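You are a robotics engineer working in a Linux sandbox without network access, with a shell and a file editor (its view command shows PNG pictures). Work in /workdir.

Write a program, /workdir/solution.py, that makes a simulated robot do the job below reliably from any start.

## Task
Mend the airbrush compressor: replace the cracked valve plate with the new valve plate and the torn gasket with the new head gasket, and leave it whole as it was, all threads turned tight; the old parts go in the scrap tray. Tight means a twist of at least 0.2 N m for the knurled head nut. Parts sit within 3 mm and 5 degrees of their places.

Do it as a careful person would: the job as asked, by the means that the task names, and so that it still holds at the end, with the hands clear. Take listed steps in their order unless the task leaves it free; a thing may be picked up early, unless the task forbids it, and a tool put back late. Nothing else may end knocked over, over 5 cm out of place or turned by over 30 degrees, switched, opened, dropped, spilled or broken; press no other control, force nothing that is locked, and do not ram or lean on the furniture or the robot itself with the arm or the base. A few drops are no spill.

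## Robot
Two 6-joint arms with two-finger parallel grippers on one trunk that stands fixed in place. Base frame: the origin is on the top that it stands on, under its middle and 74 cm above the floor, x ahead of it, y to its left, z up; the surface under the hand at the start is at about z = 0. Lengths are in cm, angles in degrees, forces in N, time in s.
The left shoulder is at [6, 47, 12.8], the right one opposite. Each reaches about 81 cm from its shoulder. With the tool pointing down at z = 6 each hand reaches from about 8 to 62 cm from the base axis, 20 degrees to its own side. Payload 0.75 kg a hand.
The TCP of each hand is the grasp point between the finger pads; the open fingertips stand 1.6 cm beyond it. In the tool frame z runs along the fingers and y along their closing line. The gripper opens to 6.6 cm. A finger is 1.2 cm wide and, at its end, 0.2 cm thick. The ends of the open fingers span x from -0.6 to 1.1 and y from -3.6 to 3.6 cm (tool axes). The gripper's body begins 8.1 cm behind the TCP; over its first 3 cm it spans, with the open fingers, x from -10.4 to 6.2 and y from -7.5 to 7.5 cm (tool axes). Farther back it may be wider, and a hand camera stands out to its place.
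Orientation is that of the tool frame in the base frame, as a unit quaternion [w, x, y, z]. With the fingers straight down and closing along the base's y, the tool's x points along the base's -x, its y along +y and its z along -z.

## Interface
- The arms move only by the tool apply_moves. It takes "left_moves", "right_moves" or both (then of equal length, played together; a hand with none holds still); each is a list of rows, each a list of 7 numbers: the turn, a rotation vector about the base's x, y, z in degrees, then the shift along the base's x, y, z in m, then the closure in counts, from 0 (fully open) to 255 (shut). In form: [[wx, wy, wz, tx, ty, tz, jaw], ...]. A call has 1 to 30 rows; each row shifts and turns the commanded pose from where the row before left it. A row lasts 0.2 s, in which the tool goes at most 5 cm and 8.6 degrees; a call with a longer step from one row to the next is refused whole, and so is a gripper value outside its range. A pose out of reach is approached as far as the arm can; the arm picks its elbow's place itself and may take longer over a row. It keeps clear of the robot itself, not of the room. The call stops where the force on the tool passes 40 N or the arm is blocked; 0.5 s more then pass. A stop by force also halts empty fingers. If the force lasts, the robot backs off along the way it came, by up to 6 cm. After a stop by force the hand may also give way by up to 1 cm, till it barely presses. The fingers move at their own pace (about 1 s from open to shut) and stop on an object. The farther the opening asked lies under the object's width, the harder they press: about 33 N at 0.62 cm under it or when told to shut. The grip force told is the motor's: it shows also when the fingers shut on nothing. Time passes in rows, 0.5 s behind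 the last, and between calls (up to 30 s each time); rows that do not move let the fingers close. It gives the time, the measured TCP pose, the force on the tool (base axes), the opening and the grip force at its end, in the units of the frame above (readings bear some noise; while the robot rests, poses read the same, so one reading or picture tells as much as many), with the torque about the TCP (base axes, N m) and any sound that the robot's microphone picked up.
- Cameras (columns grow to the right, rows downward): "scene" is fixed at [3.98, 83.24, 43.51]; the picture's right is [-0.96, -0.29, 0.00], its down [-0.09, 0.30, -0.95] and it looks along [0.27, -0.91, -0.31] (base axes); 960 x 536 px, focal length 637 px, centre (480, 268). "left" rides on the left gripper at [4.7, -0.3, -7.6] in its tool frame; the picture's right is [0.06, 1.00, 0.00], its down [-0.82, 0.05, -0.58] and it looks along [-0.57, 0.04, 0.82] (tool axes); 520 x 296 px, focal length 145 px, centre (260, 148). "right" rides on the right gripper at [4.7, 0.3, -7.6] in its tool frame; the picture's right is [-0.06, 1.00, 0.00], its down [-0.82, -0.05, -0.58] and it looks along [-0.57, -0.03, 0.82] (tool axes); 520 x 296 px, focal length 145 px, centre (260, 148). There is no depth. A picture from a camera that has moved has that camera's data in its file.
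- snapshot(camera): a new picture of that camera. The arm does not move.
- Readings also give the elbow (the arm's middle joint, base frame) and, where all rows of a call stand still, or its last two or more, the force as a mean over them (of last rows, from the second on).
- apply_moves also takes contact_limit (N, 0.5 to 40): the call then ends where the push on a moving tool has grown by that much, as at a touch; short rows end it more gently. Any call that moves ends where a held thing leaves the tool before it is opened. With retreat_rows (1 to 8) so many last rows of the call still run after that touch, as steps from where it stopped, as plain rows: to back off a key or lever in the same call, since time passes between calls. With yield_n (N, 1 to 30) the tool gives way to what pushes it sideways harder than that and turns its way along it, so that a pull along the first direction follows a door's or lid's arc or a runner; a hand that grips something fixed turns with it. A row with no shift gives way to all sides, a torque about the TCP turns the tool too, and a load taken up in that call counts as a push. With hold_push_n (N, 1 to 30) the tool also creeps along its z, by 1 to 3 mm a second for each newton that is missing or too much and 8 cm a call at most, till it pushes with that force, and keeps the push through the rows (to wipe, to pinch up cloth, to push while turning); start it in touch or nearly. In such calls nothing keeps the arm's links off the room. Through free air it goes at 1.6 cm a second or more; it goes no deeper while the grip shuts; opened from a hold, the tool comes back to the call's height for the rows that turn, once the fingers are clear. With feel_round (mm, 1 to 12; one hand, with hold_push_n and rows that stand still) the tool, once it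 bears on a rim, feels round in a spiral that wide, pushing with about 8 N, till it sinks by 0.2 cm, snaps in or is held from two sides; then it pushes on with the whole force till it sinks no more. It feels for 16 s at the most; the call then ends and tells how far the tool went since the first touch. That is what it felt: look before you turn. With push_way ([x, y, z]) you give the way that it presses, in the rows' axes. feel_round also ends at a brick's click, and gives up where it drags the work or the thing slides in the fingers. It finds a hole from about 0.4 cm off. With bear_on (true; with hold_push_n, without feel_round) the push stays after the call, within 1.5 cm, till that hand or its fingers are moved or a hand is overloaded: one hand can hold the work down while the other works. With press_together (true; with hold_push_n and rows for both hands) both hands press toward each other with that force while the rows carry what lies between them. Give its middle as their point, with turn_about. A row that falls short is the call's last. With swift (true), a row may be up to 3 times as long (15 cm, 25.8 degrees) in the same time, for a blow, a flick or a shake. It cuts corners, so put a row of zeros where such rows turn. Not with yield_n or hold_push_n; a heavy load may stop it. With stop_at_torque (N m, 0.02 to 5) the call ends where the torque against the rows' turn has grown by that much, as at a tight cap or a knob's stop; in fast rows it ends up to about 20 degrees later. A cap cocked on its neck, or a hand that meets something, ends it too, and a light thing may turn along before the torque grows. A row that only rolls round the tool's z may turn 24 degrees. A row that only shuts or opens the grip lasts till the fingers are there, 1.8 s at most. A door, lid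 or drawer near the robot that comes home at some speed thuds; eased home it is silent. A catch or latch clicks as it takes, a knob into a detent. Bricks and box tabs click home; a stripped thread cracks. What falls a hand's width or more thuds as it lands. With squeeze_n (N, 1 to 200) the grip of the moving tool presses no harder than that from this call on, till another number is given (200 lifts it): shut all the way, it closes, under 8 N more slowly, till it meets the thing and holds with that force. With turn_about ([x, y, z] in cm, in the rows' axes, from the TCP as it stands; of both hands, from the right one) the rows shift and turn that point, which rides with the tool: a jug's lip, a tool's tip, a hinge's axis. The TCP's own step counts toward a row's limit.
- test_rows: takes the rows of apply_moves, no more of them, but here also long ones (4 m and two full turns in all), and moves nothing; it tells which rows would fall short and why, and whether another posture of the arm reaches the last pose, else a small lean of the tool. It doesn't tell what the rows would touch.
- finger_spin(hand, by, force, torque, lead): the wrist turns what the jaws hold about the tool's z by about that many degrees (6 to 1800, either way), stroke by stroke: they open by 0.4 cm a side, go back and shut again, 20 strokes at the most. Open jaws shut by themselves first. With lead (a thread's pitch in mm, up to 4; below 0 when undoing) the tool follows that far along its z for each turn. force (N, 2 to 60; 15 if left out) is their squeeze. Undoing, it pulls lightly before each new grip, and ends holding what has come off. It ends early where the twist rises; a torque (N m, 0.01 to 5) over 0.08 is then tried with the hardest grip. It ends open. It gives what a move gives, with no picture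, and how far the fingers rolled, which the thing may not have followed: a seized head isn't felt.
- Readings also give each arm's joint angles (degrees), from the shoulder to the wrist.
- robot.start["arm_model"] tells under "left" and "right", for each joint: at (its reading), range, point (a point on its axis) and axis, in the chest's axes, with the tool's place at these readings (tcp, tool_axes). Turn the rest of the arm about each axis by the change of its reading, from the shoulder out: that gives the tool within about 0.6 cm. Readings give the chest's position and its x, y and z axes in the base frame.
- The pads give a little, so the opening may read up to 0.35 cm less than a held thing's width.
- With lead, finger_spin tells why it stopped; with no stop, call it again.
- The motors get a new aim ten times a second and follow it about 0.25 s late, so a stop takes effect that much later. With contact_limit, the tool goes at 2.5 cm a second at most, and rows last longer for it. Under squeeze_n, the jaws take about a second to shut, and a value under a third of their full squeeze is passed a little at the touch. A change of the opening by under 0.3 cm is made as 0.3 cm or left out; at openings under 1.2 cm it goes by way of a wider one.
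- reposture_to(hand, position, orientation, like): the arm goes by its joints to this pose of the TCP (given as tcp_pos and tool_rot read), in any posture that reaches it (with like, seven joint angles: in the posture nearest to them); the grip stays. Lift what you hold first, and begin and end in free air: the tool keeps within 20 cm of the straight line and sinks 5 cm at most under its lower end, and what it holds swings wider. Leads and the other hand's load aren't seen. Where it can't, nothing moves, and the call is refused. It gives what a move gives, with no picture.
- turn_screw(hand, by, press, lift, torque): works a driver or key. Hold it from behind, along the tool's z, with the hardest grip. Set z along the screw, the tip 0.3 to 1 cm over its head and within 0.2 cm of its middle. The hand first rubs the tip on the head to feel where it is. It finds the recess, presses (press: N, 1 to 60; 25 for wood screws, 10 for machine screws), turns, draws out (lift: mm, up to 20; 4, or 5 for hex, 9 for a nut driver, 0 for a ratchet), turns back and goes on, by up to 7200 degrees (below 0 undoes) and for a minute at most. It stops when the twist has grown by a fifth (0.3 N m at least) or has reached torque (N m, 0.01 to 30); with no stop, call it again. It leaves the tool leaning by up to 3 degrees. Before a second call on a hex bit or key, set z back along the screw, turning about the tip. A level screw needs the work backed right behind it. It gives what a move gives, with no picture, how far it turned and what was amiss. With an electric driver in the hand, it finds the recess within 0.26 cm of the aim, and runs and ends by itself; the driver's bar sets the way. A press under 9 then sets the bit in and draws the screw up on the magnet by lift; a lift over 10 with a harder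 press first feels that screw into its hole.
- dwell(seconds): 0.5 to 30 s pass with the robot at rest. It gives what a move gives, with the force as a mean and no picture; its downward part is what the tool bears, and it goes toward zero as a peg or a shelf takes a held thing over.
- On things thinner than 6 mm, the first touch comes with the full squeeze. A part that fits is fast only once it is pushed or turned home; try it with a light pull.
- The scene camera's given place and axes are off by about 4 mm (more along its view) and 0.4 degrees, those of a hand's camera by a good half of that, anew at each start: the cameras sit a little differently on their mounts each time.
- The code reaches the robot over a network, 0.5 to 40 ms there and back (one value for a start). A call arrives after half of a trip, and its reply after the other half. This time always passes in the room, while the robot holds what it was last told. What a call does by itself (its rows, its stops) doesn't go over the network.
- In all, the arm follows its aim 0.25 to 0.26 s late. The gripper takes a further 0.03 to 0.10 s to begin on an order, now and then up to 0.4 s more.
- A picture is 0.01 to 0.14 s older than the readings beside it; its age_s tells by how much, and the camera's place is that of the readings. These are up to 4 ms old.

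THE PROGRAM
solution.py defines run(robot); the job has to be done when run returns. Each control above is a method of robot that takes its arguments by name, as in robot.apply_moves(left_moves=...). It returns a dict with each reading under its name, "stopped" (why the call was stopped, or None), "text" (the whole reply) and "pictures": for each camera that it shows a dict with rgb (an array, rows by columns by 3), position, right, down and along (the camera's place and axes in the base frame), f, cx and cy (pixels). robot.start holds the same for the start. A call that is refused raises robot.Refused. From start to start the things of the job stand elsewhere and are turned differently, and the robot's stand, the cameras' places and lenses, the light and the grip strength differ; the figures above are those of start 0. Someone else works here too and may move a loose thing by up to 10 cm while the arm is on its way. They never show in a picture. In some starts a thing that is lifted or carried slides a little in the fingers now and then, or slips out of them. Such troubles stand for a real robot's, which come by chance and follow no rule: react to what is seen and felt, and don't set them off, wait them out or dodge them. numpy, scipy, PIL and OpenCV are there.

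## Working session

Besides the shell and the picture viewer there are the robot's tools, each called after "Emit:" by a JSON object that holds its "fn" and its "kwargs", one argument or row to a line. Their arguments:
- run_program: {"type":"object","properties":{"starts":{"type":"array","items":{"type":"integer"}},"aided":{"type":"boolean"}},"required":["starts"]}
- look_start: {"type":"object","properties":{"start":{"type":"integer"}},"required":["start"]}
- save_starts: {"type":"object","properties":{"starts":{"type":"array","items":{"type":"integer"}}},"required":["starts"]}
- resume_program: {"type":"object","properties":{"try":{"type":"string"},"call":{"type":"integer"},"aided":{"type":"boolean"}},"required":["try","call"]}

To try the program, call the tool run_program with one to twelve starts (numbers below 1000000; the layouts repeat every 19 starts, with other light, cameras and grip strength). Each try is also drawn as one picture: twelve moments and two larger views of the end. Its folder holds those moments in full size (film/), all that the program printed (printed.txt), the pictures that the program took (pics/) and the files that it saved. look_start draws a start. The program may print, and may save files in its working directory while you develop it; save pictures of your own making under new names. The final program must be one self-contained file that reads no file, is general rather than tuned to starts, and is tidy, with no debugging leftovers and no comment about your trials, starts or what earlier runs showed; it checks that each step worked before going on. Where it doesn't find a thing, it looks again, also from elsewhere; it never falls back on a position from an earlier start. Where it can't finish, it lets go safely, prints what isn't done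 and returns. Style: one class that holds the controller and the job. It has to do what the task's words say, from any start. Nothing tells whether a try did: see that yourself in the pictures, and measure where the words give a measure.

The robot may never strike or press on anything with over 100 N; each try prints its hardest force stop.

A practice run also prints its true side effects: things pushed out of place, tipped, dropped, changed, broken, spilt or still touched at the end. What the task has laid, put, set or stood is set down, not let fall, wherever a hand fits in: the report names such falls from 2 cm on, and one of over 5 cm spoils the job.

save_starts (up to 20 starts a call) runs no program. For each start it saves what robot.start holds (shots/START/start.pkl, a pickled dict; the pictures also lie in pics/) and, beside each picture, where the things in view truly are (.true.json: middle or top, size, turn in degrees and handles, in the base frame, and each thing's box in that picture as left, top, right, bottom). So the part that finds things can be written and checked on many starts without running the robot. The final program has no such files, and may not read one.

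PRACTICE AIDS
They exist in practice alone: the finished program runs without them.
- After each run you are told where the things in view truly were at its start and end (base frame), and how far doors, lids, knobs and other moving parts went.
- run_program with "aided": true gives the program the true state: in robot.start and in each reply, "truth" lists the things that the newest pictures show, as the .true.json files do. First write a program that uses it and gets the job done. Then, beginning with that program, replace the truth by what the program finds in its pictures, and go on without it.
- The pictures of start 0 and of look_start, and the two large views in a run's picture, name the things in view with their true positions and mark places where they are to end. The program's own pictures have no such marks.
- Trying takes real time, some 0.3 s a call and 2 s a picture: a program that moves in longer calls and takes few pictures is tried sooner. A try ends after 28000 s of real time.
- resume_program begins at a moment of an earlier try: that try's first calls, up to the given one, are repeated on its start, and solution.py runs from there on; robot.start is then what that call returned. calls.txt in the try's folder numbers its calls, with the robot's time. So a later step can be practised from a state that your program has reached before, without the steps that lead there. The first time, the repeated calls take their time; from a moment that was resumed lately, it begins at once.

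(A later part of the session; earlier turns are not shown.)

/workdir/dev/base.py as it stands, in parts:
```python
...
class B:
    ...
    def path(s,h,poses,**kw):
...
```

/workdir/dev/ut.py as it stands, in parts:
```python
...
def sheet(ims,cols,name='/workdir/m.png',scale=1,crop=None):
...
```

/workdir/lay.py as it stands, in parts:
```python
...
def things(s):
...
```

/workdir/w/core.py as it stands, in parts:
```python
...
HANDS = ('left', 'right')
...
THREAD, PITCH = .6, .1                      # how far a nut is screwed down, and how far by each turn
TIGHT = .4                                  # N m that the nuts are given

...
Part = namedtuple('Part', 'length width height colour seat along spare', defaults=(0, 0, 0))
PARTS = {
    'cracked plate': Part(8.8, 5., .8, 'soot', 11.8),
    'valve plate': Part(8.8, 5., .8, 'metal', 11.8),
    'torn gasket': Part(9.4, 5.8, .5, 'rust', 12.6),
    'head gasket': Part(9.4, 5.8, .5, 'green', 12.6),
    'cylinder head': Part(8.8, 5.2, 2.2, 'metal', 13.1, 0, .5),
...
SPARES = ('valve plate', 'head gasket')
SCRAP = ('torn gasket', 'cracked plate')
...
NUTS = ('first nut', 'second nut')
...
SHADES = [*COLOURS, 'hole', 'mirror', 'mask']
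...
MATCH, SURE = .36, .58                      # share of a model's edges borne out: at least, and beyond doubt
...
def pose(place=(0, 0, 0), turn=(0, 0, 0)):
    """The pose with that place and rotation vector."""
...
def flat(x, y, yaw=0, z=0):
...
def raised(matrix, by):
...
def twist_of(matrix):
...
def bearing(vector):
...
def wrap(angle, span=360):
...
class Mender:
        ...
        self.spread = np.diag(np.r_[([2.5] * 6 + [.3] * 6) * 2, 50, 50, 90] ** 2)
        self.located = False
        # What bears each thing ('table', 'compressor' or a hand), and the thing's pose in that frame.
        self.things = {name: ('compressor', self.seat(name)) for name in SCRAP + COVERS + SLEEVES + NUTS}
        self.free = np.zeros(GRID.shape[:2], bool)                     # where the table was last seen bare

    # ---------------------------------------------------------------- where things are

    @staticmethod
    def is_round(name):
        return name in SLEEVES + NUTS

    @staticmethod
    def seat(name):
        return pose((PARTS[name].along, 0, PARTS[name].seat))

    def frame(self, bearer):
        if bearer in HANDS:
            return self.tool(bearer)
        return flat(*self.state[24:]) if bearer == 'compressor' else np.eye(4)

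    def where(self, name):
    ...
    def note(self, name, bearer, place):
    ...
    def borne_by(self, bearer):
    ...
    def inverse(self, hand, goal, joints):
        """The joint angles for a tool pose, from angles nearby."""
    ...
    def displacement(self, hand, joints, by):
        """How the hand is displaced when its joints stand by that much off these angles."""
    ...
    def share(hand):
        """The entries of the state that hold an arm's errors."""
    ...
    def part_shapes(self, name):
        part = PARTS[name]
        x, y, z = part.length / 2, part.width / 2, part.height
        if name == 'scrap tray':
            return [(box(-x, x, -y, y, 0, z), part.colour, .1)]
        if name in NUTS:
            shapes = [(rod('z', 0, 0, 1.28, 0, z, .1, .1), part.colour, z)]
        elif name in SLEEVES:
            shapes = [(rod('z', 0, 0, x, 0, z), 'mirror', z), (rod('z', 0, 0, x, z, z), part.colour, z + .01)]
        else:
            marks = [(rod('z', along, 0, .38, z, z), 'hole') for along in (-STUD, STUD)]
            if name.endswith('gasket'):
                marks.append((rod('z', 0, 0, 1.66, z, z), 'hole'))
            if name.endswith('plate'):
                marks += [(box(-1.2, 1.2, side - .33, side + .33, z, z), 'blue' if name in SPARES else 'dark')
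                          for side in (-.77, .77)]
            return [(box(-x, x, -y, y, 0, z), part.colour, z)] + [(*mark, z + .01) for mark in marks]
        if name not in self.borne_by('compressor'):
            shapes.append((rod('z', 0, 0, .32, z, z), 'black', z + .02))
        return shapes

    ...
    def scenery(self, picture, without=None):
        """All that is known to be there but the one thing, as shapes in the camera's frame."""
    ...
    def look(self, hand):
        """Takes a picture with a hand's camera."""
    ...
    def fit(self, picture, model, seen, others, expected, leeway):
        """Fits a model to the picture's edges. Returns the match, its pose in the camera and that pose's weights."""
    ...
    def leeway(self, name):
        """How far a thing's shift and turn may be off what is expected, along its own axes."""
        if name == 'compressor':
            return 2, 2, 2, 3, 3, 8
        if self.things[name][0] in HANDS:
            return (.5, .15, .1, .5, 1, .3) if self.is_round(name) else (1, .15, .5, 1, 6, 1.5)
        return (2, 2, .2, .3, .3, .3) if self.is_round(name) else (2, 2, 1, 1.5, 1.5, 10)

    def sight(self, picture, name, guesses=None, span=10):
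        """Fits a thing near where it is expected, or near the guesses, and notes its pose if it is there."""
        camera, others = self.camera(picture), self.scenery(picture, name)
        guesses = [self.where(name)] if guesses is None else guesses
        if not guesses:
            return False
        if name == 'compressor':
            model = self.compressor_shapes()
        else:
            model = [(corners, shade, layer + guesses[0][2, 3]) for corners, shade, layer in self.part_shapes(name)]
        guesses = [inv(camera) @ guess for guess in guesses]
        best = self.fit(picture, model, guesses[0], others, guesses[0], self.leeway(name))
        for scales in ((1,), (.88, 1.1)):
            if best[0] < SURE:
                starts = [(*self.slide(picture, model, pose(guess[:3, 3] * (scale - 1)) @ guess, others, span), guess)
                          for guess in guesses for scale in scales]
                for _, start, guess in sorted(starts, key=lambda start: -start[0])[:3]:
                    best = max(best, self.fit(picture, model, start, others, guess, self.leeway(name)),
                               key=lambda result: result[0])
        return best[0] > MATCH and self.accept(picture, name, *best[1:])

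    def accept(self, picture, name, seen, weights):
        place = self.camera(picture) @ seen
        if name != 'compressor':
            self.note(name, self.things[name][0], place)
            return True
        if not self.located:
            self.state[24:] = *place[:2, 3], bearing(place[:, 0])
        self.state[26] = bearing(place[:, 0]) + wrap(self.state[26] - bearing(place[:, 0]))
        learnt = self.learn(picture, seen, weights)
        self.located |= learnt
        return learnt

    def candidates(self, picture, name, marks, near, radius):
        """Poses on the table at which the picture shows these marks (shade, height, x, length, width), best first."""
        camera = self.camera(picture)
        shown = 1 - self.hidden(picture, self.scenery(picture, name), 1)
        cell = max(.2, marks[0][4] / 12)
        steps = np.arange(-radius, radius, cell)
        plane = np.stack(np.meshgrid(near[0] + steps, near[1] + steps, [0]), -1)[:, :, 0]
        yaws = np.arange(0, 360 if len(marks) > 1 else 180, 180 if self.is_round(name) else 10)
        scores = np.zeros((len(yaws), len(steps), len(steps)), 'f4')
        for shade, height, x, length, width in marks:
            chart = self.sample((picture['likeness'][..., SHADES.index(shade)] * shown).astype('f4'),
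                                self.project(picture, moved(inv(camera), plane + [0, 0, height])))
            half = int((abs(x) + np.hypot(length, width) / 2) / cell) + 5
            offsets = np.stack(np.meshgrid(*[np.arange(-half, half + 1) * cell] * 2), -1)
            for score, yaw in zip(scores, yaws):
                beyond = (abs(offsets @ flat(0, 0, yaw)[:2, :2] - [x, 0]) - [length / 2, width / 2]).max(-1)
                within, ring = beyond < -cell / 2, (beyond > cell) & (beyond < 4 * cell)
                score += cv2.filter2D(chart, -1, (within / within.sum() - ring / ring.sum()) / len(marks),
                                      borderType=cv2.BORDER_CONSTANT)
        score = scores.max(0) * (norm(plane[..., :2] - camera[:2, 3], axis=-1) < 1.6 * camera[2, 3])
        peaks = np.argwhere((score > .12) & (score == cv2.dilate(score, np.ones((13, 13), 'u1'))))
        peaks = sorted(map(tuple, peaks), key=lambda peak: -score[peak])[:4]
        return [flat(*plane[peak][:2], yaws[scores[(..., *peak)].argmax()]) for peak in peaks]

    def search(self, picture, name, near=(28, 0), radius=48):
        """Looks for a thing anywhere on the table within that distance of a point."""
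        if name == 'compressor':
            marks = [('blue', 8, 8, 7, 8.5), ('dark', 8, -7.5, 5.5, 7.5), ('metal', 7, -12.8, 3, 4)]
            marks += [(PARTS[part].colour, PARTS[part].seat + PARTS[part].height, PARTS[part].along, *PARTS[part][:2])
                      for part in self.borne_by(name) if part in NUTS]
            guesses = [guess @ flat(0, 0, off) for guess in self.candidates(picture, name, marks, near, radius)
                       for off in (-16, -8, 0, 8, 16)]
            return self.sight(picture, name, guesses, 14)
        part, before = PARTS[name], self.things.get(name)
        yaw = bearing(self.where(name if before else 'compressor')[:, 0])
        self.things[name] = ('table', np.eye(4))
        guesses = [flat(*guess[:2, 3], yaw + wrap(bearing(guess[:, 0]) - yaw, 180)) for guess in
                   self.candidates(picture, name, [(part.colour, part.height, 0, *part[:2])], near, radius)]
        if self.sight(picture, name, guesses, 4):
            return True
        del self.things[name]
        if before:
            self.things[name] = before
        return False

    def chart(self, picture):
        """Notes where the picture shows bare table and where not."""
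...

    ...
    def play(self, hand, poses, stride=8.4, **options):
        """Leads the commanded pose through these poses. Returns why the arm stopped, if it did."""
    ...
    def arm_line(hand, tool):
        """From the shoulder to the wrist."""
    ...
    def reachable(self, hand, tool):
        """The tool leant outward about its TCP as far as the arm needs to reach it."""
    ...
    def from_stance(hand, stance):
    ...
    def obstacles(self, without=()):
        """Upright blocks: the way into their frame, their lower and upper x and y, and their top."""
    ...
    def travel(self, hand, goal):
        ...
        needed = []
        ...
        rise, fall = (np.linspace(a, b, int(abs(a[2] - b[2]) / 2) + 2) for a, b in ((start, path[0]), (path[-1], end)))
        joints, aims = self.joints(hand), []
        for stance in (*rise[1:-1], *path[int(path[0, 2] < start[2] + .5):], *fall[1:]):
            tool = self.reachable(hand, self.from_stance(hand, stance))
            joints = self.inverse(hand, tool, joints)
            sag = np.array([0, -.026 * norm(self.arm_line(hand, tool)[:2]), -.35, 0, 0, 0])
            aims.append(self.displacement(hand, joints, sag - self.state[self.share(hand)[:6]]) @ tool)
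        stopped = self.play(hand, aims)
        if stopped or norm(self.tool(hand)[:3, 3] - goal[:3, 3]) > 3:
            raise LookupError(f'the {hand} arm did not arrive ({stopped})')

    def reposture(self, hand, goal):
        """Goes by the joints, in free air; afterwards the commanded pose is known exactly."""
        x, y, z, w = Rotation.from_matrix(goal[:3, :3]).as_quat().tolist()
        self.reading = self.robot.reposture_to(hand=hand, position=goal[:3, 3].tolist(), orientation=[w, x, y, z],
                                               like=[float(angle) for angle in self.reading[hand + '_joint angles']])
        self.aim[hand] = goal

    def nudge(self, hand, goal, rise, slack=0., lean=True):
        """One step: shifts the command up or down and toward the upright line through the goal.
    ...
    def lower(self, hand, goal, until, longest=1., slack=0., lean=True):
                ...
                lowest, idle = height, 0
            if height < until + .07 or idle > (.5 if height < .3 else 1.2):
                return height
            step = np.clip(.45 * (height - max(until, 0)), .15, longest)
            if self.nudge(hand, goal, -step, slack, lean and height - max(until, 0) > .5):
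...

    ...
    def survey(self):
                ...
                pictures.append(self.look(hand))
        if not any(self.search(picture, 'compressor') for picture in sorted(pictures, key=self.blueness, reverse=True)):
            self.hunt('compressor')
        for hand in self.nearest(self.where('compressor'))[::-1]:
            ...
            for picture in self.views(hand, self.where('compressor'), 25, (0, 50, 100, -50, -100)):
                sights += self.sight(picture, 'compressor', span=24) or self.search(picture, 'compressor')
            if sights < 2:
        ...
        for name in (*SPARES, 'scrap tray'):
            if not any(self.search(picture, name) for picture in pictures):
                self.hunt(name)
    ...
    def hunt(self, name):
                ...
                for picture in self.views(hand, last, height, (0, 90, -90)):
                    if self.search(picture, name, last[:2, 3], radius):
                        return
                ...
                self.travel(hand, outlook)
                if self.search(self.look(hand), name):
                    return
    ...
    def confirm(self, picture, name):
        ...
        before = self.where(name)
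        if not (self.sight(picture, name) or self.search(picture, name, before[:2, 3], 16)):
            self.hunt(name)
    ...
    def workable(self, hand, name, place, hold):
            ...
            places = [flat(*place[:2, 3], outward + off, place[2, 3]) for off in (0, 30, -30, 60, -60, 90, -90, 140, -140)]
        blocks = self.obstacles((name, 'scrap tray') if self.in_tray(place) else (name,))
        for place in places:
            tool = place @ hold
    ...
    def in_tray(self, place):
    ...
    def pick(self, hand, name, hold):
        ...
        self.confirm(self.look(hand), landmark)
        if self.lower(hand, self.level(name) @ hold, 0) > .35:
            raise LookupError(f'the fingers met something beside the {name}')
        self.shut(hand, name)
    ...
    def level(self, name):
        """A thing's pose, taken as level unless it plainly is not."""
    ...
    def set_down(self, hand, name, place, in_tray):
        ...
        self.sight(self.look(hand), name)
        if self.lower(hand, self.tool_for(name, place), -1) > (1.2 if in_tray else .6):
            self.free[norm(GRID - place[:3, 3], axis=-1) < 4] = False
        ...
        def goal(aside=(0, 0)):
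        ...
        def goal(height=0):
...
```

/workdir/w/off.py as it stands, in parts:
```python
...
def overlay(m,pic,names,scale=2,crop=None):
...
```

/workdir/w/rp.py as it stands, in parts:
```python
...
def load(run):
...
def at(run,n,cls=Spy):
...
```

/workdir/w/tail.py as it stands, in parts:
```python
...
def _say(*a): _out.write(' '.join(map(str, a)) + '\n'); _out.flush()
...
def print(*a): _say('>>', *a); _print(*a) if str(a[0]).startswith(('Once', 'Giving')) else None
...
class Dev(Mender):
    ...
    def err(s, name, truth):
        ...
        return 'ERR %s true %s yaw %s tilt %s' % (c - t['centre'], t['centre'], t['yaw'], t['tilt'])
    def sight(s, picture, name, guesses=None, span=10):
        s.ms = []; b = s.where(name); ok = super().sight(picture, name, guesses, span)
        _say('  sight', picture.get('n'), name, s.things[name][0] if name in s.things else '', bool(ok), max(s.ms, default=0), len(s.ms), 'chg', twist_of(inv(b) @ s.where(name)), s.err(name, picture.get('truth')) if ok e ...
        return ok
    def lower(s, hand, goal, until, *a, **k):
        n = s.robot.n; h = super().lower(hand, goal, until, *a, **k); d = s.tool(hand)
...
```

```bash
cd /workdir/w && python3 - <<'E'
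s=open('core.py').read()
def rep(a,b,n=1):
    global s
    assert s.count(a)==n,(a,s.count(a)); s=s.replace(a,b)

rep("""    'torn gasket': Part(9.4, 5.8, .5, 'rust', 12.6),
    'head gasket': Part(9.4, 5.8, .5, 'green', 12.6),""","""    'torn gasket': Part(9.4, 5.8, .5, 'rust', 12.6, 0, -.15),
    'head gasket': Part(9.4, 5.8, .5, 'green', 12.6, 0, -.15),""")
rep("""        if self.things[name][0] in HANDS:
            return (.5,""","""        if name == 'scrap tray':
            return 3, 3, .05, .1, .1, 10
        if self.things[name][0] in HANDS:
            return (.5,""")
rep('''    def sight(self, picture, name, guesses=None, span=10):
        """Fits a thing near where it is expected, or near the guesses, and notes its pose if it is there."""
        camera, others = self.camera(picture), self.scenery(picture, name)
        guesses = [self.where(name)] if guesses is None else guesses
        if not guesses:
            return False
        if name''','''    def best_fit(self, picture, name, guesses, span):
        """The best fit of a thing near any of these poses."""
        if not guesses:
            return 0, None, None
        camera, others = self.camera(picture), self.scenery(picture, name)
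        if name''')
rep('''        for scales in ((1,), (.88, 1.1)):
            if best[0] < SURE:''','''        for scales in ((1,), (.88, 1.1))[:1 if name == 'scrap tray' else 2]:
            if best[0] < SURE:''')
rep('''        return best[0] > MATCH and self.accept(picture, name, *best[1:])

    def accept(self, picture, name, seen, weights):
        place = self.camera(picture) @ seen
        if name != 'compressor':
            self.note(name, self.things[name][0], place)
            return True
''','''        return best

    def sight(self, picture, name, span=10):
        """Fits a thing near where it is expected, and notes its pose if it is there."""
        match, seen, weights = self.best_fit(picture, name, [self.where(name)], span)
        return match > MATCH and self.accept(picture, name, seen, weights)

    def accept(self, picture, name, seen, weights):
        place = self.camera(picture) @ seen
        if name == 'scrap tray':
            place = flat(*place[:2, 3], bearing(place[:, 0]))
        if name != 'compressor':
            self.note(name, self.things[name][0], place)
            return True
''')
a=s.index("    def search(self"); b=s.index("    def chart(self")
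s=s[:a]+'''    def search(self, pictures, name, near=(28, 0), radius=48):
        """Looks for a thing anywhere on the table within that distance of a point, and notes its best match."""
        before = self.things.get(name)
        if name == 'compressor':
            marks = [('blue', 8, 8, 7, 8.5), ('dark', 8, -7.5, 5.5, 7.5), ('metal', 7, -12.8, 3, 4)]
            marks += [(PARTS[part].colour, PARTS[part].seat + PARTS[part].height, PARTS[part].along, *PARTS[part][:2])
                      for part in self.borne_by(name) if part in NUTS]
            turns, span = (-16, -8, 0, 8, 16), 14
        else:
            marks, span = [(PARTS[name].colour, PARTS[name].height, 0, *PARTS[name][:2])], 4
            turns = (0, 90) if name == 'scrap tray' else (0,)
            yaw = bearing(self.where(name if before else 'compressor')[:, 0])
            self.things[name] = ('table', np.eye(4))
        fits = []
        for picture in pictures:
            guesses = [guess @ flat(0, 0, turn) for guess in self.candidates(picture, name, marks, near, radius)
                       for turn in turns]
            if name != 'compressor':    # a part looks alike when turned half round, and is taken to be turned least
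                guesses = [flat(*guess[:2, 3], yaw + wrap(bearing(guess[:, 0]) - yaw, 180)) for guess in guesses]
            fits.append((*self.best_fit(picture, name, guesses, span), picture))
        match, seen, weights, picture = max(fits, key=lambda fit: fit[0])
        if match > MATCH:
            return self.accept(picture, name, seen, weights)
        self.things.pop(name, None)
        if before:
            self.things[name] = before
        return False

'''+s[b:]
rep("""        if not any(self.search(picture, 'compressor') for picture in sorted(pictures, key=self.blueness, reverse=True)):
""","""        if not self.search(pictures, 'compressor'):
""")
rep("or self.search(picture, 'compressor')","or self.search([picture], 'compressor')")
rep("if not any(self.search(picture, name) for picture in pictures):","if not self.search(pictures, name):")
rep('''    @staticmethod
    def blueness(picture):
        return picture['likeness'][..., SHADES.index('blue')].sum()

''','')
rep("if self.search(picture, name, last[:2, 3], radius):","if self.search([picture], name, last[:2, 3], radius):")
rep("if self.search(self.look(hand), name):","if self.search([self.look(hand)], name):")
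rep("self.search(picture, name, before[:2, 3], 16)","self.search([picture], name, before[:2, 3], 16)")
open('core.py','w').write(s)
E
cat > t5.py <<'E'
from rp import *
for run in ('018_start0','018_start9','018_start13'):
    L=load(run); ks=sorted(k for k in L['shots'] if k>0)[:6]
    m,_=at(run,sorted(k for k in L['shots'] if k>0)[16])
    pics=[at(run,k)[1] for k in ks]
    m0=at(run,ks[0])[0]; t=time.process_time(); print(m0.search(pics,'compressor'),m0.state[24:],m.state[24:],time.process_time()-t, np.array(m0.matches))
    for name in (*SPARES,'scrap tray'):
        m.things.pop(name,None); m.matches=[]; t=time.process_time(); ok=m.search(pics,name); tr=[t for p in pics for t in p['truth'] if t['name']==name][:1]
        print(run,name,ok,twist_of(m.where(name)),[(t['centre'],t['yaw']) for t in tr],'%.1f'%(time.process_time()-t),np.array(m.matches))
E
python3 t5.py
```

```text
True [  29.04    2.26 -107.33] [  29.69    2.49 -107.31] 4.394808589999999 [0.01 0.07 0.07 0.06 0.08 0.07 0.05 0.09 0.51 0.51 0.24 0.51 0.3  0.51 0.05 0.53 0.53 0.51 0.54 0.53 0.52 0.05 0.09 0.1  0.09 0.1  0.09 0.11 0.13 0.58 0.58 0.58 0.1  0.62 0.23 0.15]
018_start0 valve plate True [ 29.19  27.84   1.69   0.34  -0.02 -94.56] [([28.7, 27.9, 2.0], -94.0)] 1.6 [0.51 0.51 0.19 0.12 0.51 0.14 0.51 0.64 0.77 0.11 0.13 0.17 0.11 0.14 0.12 0.19 0.47 0.47 0.33 0.32 0.33 0.47 0.31 0.23 0.23 0.26 0.09 0.25 0.23 0.23]
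018_start0 head gasket True [ 38.83  27.04   1.56   0.14   0.12 -94.65] [([38.3, 27.3, 1.9], -94.0)] 0.8 [0.52 0.52 0.51 0.51 0.57 0.57 0.57 0.57 0.73 0.05 0.21 0.22 0.06 0.52 0.53 0.53 0.53]
018_start0 scrap tray True [ 34.4  -30.51   0.     0.     0.   -21.78] [([35.2, -29.5, 1.3], -111.0)] 0.6 [0.01 0.02 0.02 0.65 0.38 0.86 0.31 0.45 0.45 0.38 0.56 0.56 0.33 0.47 0.47 0.27]
True [ 27.27   4.81 -63.23] [ 28.07   5.74 -62.48] 5.3453435250000005 [0.01 0.09 0.08 0.05 0.09 0.08 0.07 0.12 0.63 0.27 0.49 0.05 0.15 0.08 0.11 0.09 0.16 0.11 0.17 0.56 0.56 0.22 0.2  0.25 0.21 0.17 0.53 0.53 0.17 0.18 0.19 0.17 0.04 0.12 0.13 0.15 0.15 0.14 0.1 ]
018_start9 valve plate True [ 29.24  30.35   1.42   0.14  -0.13 -90.53] [([29.1, 30.1, 2.0], -91.0)] 1.3 [0.64 0.76 0.77 0.2  0.11 0.06 0.08 0.2  0.13 0.09 0.18 0.63 0.3  0.19 0.36 0.36 0.25 0.09 0.36 0.25 0.36]
018_start9 head gasket True [ 38.95  30.27   1.3    0.26   0.16 -90.56] [([38.7, 29.9, 1.9], -91.0)] 0.6 [0.58 0.58 0.58 0.58 0.69 0.74 0.66 0.51 0.52 0.52 0.53]
018_start9 scrap tray True [ 31.81 -23.06   0.     0.     0.   -79.35] [([33.8, -24.6, 1.3], -79.0)] 0.6 [0.64 0.54 0.54 0.32 0.47 0.47 0.45 0.53 0.53 0.37 0.54 0.55 0.35]
True [ 38.08  -4.84 -94.18] [ 38.37  -4.24 -94.95] 5.069312047999997 [0.02 0.05 0.04 0.08 0.05 0.05 0.05 0.02 0.06 0.08 0.08 0.09 0.06 0.08 0.11 0.47 0.47 0.16 0.25 0.16 0.1  0.03 0.1  0.1  0.12 0.09 0.11 0.09 0.06 0.2  0.14 0.12 0.16 0.12 0.13 0.61]
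018_start13 valve plate True [ 27.15  20.78   1.64   0.1   -0.1  -97.49] [([27.8, 20.6, 2.0], -98.0)] 1.6 [0.47 0.47 0.1  0.05 0.47 0.11 0.1  0.67 0.62 0.08 0.09 0.13 0.08 0.18 0.09 0.12 0.43 0.43 0.28 0.27 0.42 0.28 0.42 0.23 0.31 0.27 0.23 0.31 0.3  0.25]
018_start13 head gasket True [ 36.78  19.46   1.86  -0.03  -0.01 -97.59] [([37.3, 19.2, 1.9], -98.0)] 0.5 [0.58 0.58 0.57 0.58 0.59 0.68 0.62 0.63]
018_start13 scrap tray True [ 34.88 -32.07   0.     0.     0.   -13.88] [([34.1, -32.4, 1.3], -104.0)] 0.5 [0.23 0.53 0.65 0.09 0.14 0.08 0.69 0.55 0.59 0.34 0.45 0.47 0.28]
```

```bash
cd /workdir/w && cat > t5.py <<'E'
from rp import *
run='018_start9'
L=load(run); ks=sorted(k for k in L['shots'] if k>0)[:6]
m,_=at(run,sorted(k for k in L['shots'] if k>0)[16])
pics=[at(run,k)[1] for k in ks]
m.things.pop('scrap tray',None); m.search(pics,'scrap tray')
sheet([overlay(m,p,['scrap tray'],1) for p in pics],3)
E
python3 t5.py
```

```text
(no output)
```

View /workdir/m.png

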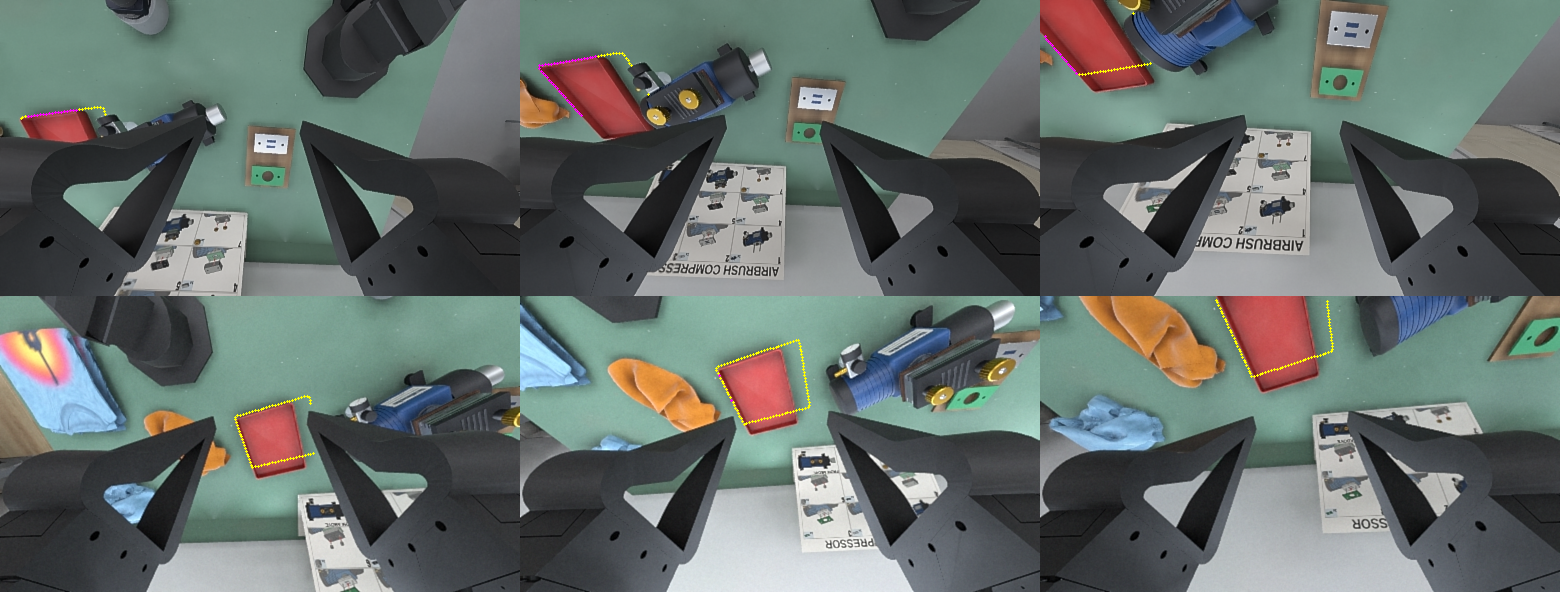

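```bash
cd /workdir/w && cat > t5.py <<'E'
from rp import *
run='018_start9'
L=load(run); ks=sorted(k for k in L['shots'] if k>0)[:6]
m,_=at(run,sorted(k for k in L['shots'] if k>0)[16])
pics=[at(run,k)[1] for k in ks]; ims=[]
for p in pics[3:]:
    m.things['scrap tray']=('table',np.eye(4))
    print([twist_of(g) for g in m.candidates(p,'scrap tray',[('red',2.5,0,19,15)],(28,0),48)])
    m.things['scrap tray']=('table',flat(33.8,-24.6,11)); m.matches=[]; m.sight(p,'scrap tray'); print(m.matches,twist_of(m.where('scrap tray'))); ims.append(overlay(m,p,['scrap tray'],3,(150,0,350,190)))
    ims.append(cv2.resize(np.repeat((p['likeness'][:190,150:350,SHADES.index('red')]*255).astype('u1')[...,None],3,2),None,fx=3,fy=3))
sheet(ims[::2]+ims[1::2],3,scale=.8)
E
python3 t5.py
```

```text
[array([ 33.75, -24.25,   0.  ,   0.  ,   0.  ,  10.  ])]
[np.float64(0.47), np.float64(0.47)] [ 34.44 -24.36   0.     0.     0.    11.24]
[array([ 33.75, -24.25,   0.  ,   0.  ,   0.  ,  10.  ])]
[np.float64(0.53), np.float64(0.53)] [ 34.53 -24.36   0.     0.     0.    10.86]
[array([ 35.  , -24.25,   0.  ,   0.  ,   0.  ,  10.  ])]
[np.float64(0.54), np.float64(0.57)] [ 34.38 -24.15   0.     0.     0.    10.61]
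```

View /workdir/m.png

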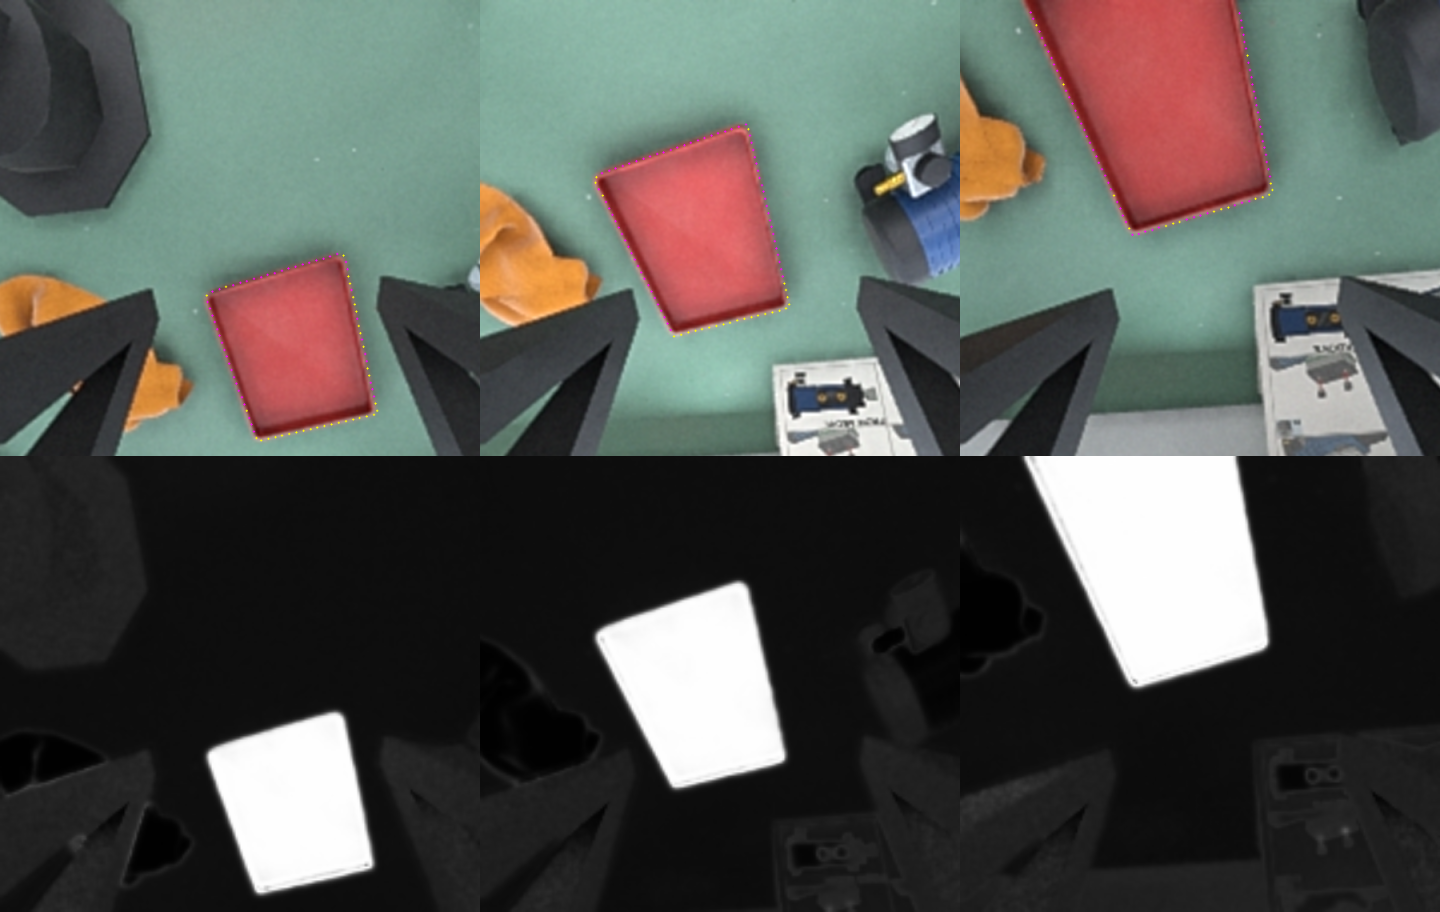

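```bash
cd /workdir/w && python3 - <<'E'
s=open('core.py').read()
def rep(a,b,n=1):
    global s
    assert s.count(a)==n,(a,s.count(a)); s=s.replace(a,b)
rep("return 3, 3, .05, .1, .1, 10","return 3, 3, .2, .2, .2, 10")
rep('''        """Poses on the table at which the picture shows these marks (shade, height, x, length, width), best first."""''',
'''        """How fully the picture shows these marks (shade, height, x, length, width), and at which poses on the table."""''')
rep("        return [flat(*plane[peak][:2], yaws[scores[(..., *peak)].argmax()]) for peak in peaks]",
    "        return score.max(), [flat(*plane[peak][:2], yaws[scores[(..., *peak)].argmax()]) for peak in peaks]")
a=s.index("    def search(self"); b=s.index("    def chart(self")
s=s[:a]+'''    def search(self, pictures, name, near=(28, 0), radius=48):
        """Looks for a thing anywhere on the table within that distance of a point, and notes its best match."""
        before = self.things.get(name)
        if name == 'compressor':
            marks = [('blue', 8, 8, 7, 8.5), ('dark', 8, -7.5, 5.5, 7.5), ('metal', 7, -12.8, 3, 4)]
            marks += [(PARTS[part].colour, PARTS[part].seat + PARTS[part].height, PARTS[part].along, *PARTS[part][:2])
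                      for part in self.borne_by(name) if part in NUTS]
        else:
            marks = [(PARTS[name].colour, PARTS[name].height, 0, *PARTS[name][:2])]
            yaw = bearing(self.where(name if before else 'compressor')[:, 0])
            alike = 90 if before and name == 'scrap tray' else 180      # of look-alike turns the least is taken
            self.things[name] = ('table', np.eye(4))
        fits = []
        for picture in pictures:
            score, guesses = self.candidates(picture, name, marks, near, radius)
            if name == 'compressor':
                guesses = [guess @ flat(0, 0, turn) for guess in guesses for turn in (-16, -8, 0, 8, 16)]
            else:
                guesses = [flat(*guess[:2, 3], yaw + wrap(bearing(guess[:, 0]) - yaw, alike)) for guess in guesses]
            match, seen, weights = self.best_fit(picture, name, guesses, 14 if name == 'compressor' else 4)
            if match > MATCH:
                fits.append((match * score, picture, name, seen, weights))
        if fits:
            return self.accept(*max(fits, key=lambda fit: fit[0])[1:])
        self.things.pop(name, None)
        if before:
            self.things[name] = before
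        return False

'''+s[b:]

# ---- travel: resync
rep('''        joints, aims = self.joints(hand), []
        for stance in (*rise[1:-1], *path[int(path[0, 2] < start[2] + .5):], *fall[1:]):
            tool = self.reachable(hand, self.from_stance(hand, stance))
            joints = self.inverse(hand, tool, joints)
            sag = np.array([0, -.026 * norm(self.arm_line(hand, tool)[:2]), -.35, 0, 0, 0])
            aims.append(self.displacement(hand, joints, sag - self.state[self.share(hand)[:6]]) @ tool)
        stopped = self.play(hand, aims)
        if stopped or norm(self.tool(hand)[:3, 3] - goal[:3, 3]) > 3:
            raise LookupError(f'the {hand} arm did not arrive ({stopped})')
''','''        joints, aims = self.joints(hand), []
        for stance in (*rise[1:-1], *path[int(path[0, 2] < start[2] + .5):], *fall[1:]):
            tool = self.reachable(hand, self.from_stance(hand, stance))
            joints = self.inverse(hand, tool, joints)
            aims.append(self.command_for(hand, tool, joints))
        stopped = self.play(hand, aims)
        miss = twist_of(inv(tool) @ self.tool(hand))
        if not stopped and (norm(miss[:3]) > 2 or norm(miss[3:]) > 2):     # the command is not where it was reckoned
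            self.aim[hand] = self.command_for(hand, self.tool(hand), self.joints(hand))
            stopped = self.play(hand, aims[-1:]) if norm(miss[:3]) < 5 else 'out of reach'
        if stopped:
            raise LookupError(f'the {hand} arm did not arrive ({stopped})')

    def command_for(self, hand, tool, joints):
        """The command under which the arm, with its errors and its sag, comes to rest at a true tool pose."""
        sag = np.array([0, -.026 * norm(self.arm_line(hand, tool)[:2]), -.35, 0, 0, 0])
        return self.displacement(hand, joints, sag - self.state[self.share(hand)[:6]]) @ tool
''')
# ---- lower: force
rep('''            if height < until + .07 or idle > (.5 if height < .3 else 1.2):
                return height
''','''            if height < until + .07:
                return height
            if idle > (.5 if height < .3 else 1.2) or self.reading[hand + '_wrist_force'][2] > TOUCH:
                self.play(hand, [raised(self.aim[hand], idle + .1)])
                return height
''')
rep("TIGHT = .4 ","TOUCH = 8.5                                 # N of upward force beyond all friction\nTIGHT = .4 ")
rep("""        if self.lower(hand, self.level(name) @ hold, 0) > .35:
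""","""        if self.lower(hand, self.level(name) @ hold, 0) > .55 - PARTS[name].spare:
""")
rep("""        blocks = self.obstacles((name, 'scrap tray') if self.in_tray(place) else (name,))
""","""        blocks = self.obstacles((name, 'scrap tray', *SCRAP) if self.in_tray(place) else (name,))
""")
rep("> (1.2 if in_tray else .6):","> (1.3 if in_tray else .8):")
open('core.py','w').write(s)
t=open('tail.py').read()
t=t.replace("def sight(s, picture, name, guesses=None, span=10):","def sight(s, picture, name, span=10):").replace("super().sight(picture, name, guesses, span)","super().sight(picture, name, span)")
t=t.replace("""    def lower(s,""","""    def search(s, pictures, name, *a):
        s.ms = []; ok = super().search(pictures, name, *a)
        _say('  search', pictures[-1].get('n'), name, bool(ok), max(s.ms, default=0), len(s.ms), twist_of(s.where(name)) if ok else '', s.err(name, pictures[-1].get('truth')) if ok else '')
        return ok
    def lower(s,""")
open('tail.py','w').write(t)
E
cat > t5.py <<'E'
from rp import *
for run in ('018_start0','018_start9','018_start13'):
    L=load(run); ks=sorted(k for k in L['shots'] if k>0)[:6]
    m,_=at(run,sorted(k for k in L['shots'] if k>0)[16])
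    pics=[at(run,k)[1] for k in ks]
    for name in (*SPARES,'scrap tray'):
        m.things.pop(name,None); m.matches=[]; t=time.process_time(); ok=m.search(pics,name); tr=[t for p in pics for t in p['truth'] if t['name']==name][:1]
        print(run,name,ok,twist_of(m.where(name)),[(t['centre'],t['yaw']) for t in tr],'%.1f'%(time.process_time()-t))
E
python3 t5.py; python3 mk.py
```

```text
018_start0 valve plate True [ 29.19  27.84   1.69   0.34  -0.02 -94.56] [([28.7, 27.9, 2.0], -94.0)] 1.5
018_start0 head gasket True [ 38.83  27.04   1.56   0.14   0.12 -94.65] [([38.3, 27.3, 1.9], -94.0)] 0.8
018_start0 scrap tray True [ 34.4  -30.5    0.     0.     0.   -21.78] [([35.2, -29.5, 1.3], -111.0)] 0.4
018_start9 valve plate True [ 29.24  30.35   1.42   0.14  -0.13 -90.53] [([29.1, 30.1, 2.0], -91.0)] 1.1
018_start9 head gasket True [ 38.95  30.27   1.3    0.26   0.16 -90.56] [([38.7, 29.9, 1.9], -91.0)] 0.5
018_start9 scrap tray True [ 34.55 -24.4    0.     0.     0.    10.81] [([33.8, -24.6, 1.3], -79.0)] 0.3
018_start13 valve plate True [ 27.15  20.78   1.64   0.1   -0.1  -97.49] [([27.8, 20.6, 2.0], -98.0)] 1.5
018_start13 head gasket True [ 36.78  19.46   1.86  -0.03  -0.01 -97.59] [([37.3, 19.2, 1.9], -98.0)] 0.4
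018_start13 scrap tray True [ 34.89 -32.08   0.     0.     0.   -13.91] [([34.1, -32.4, 1.3], -104.0)] 0.4
```

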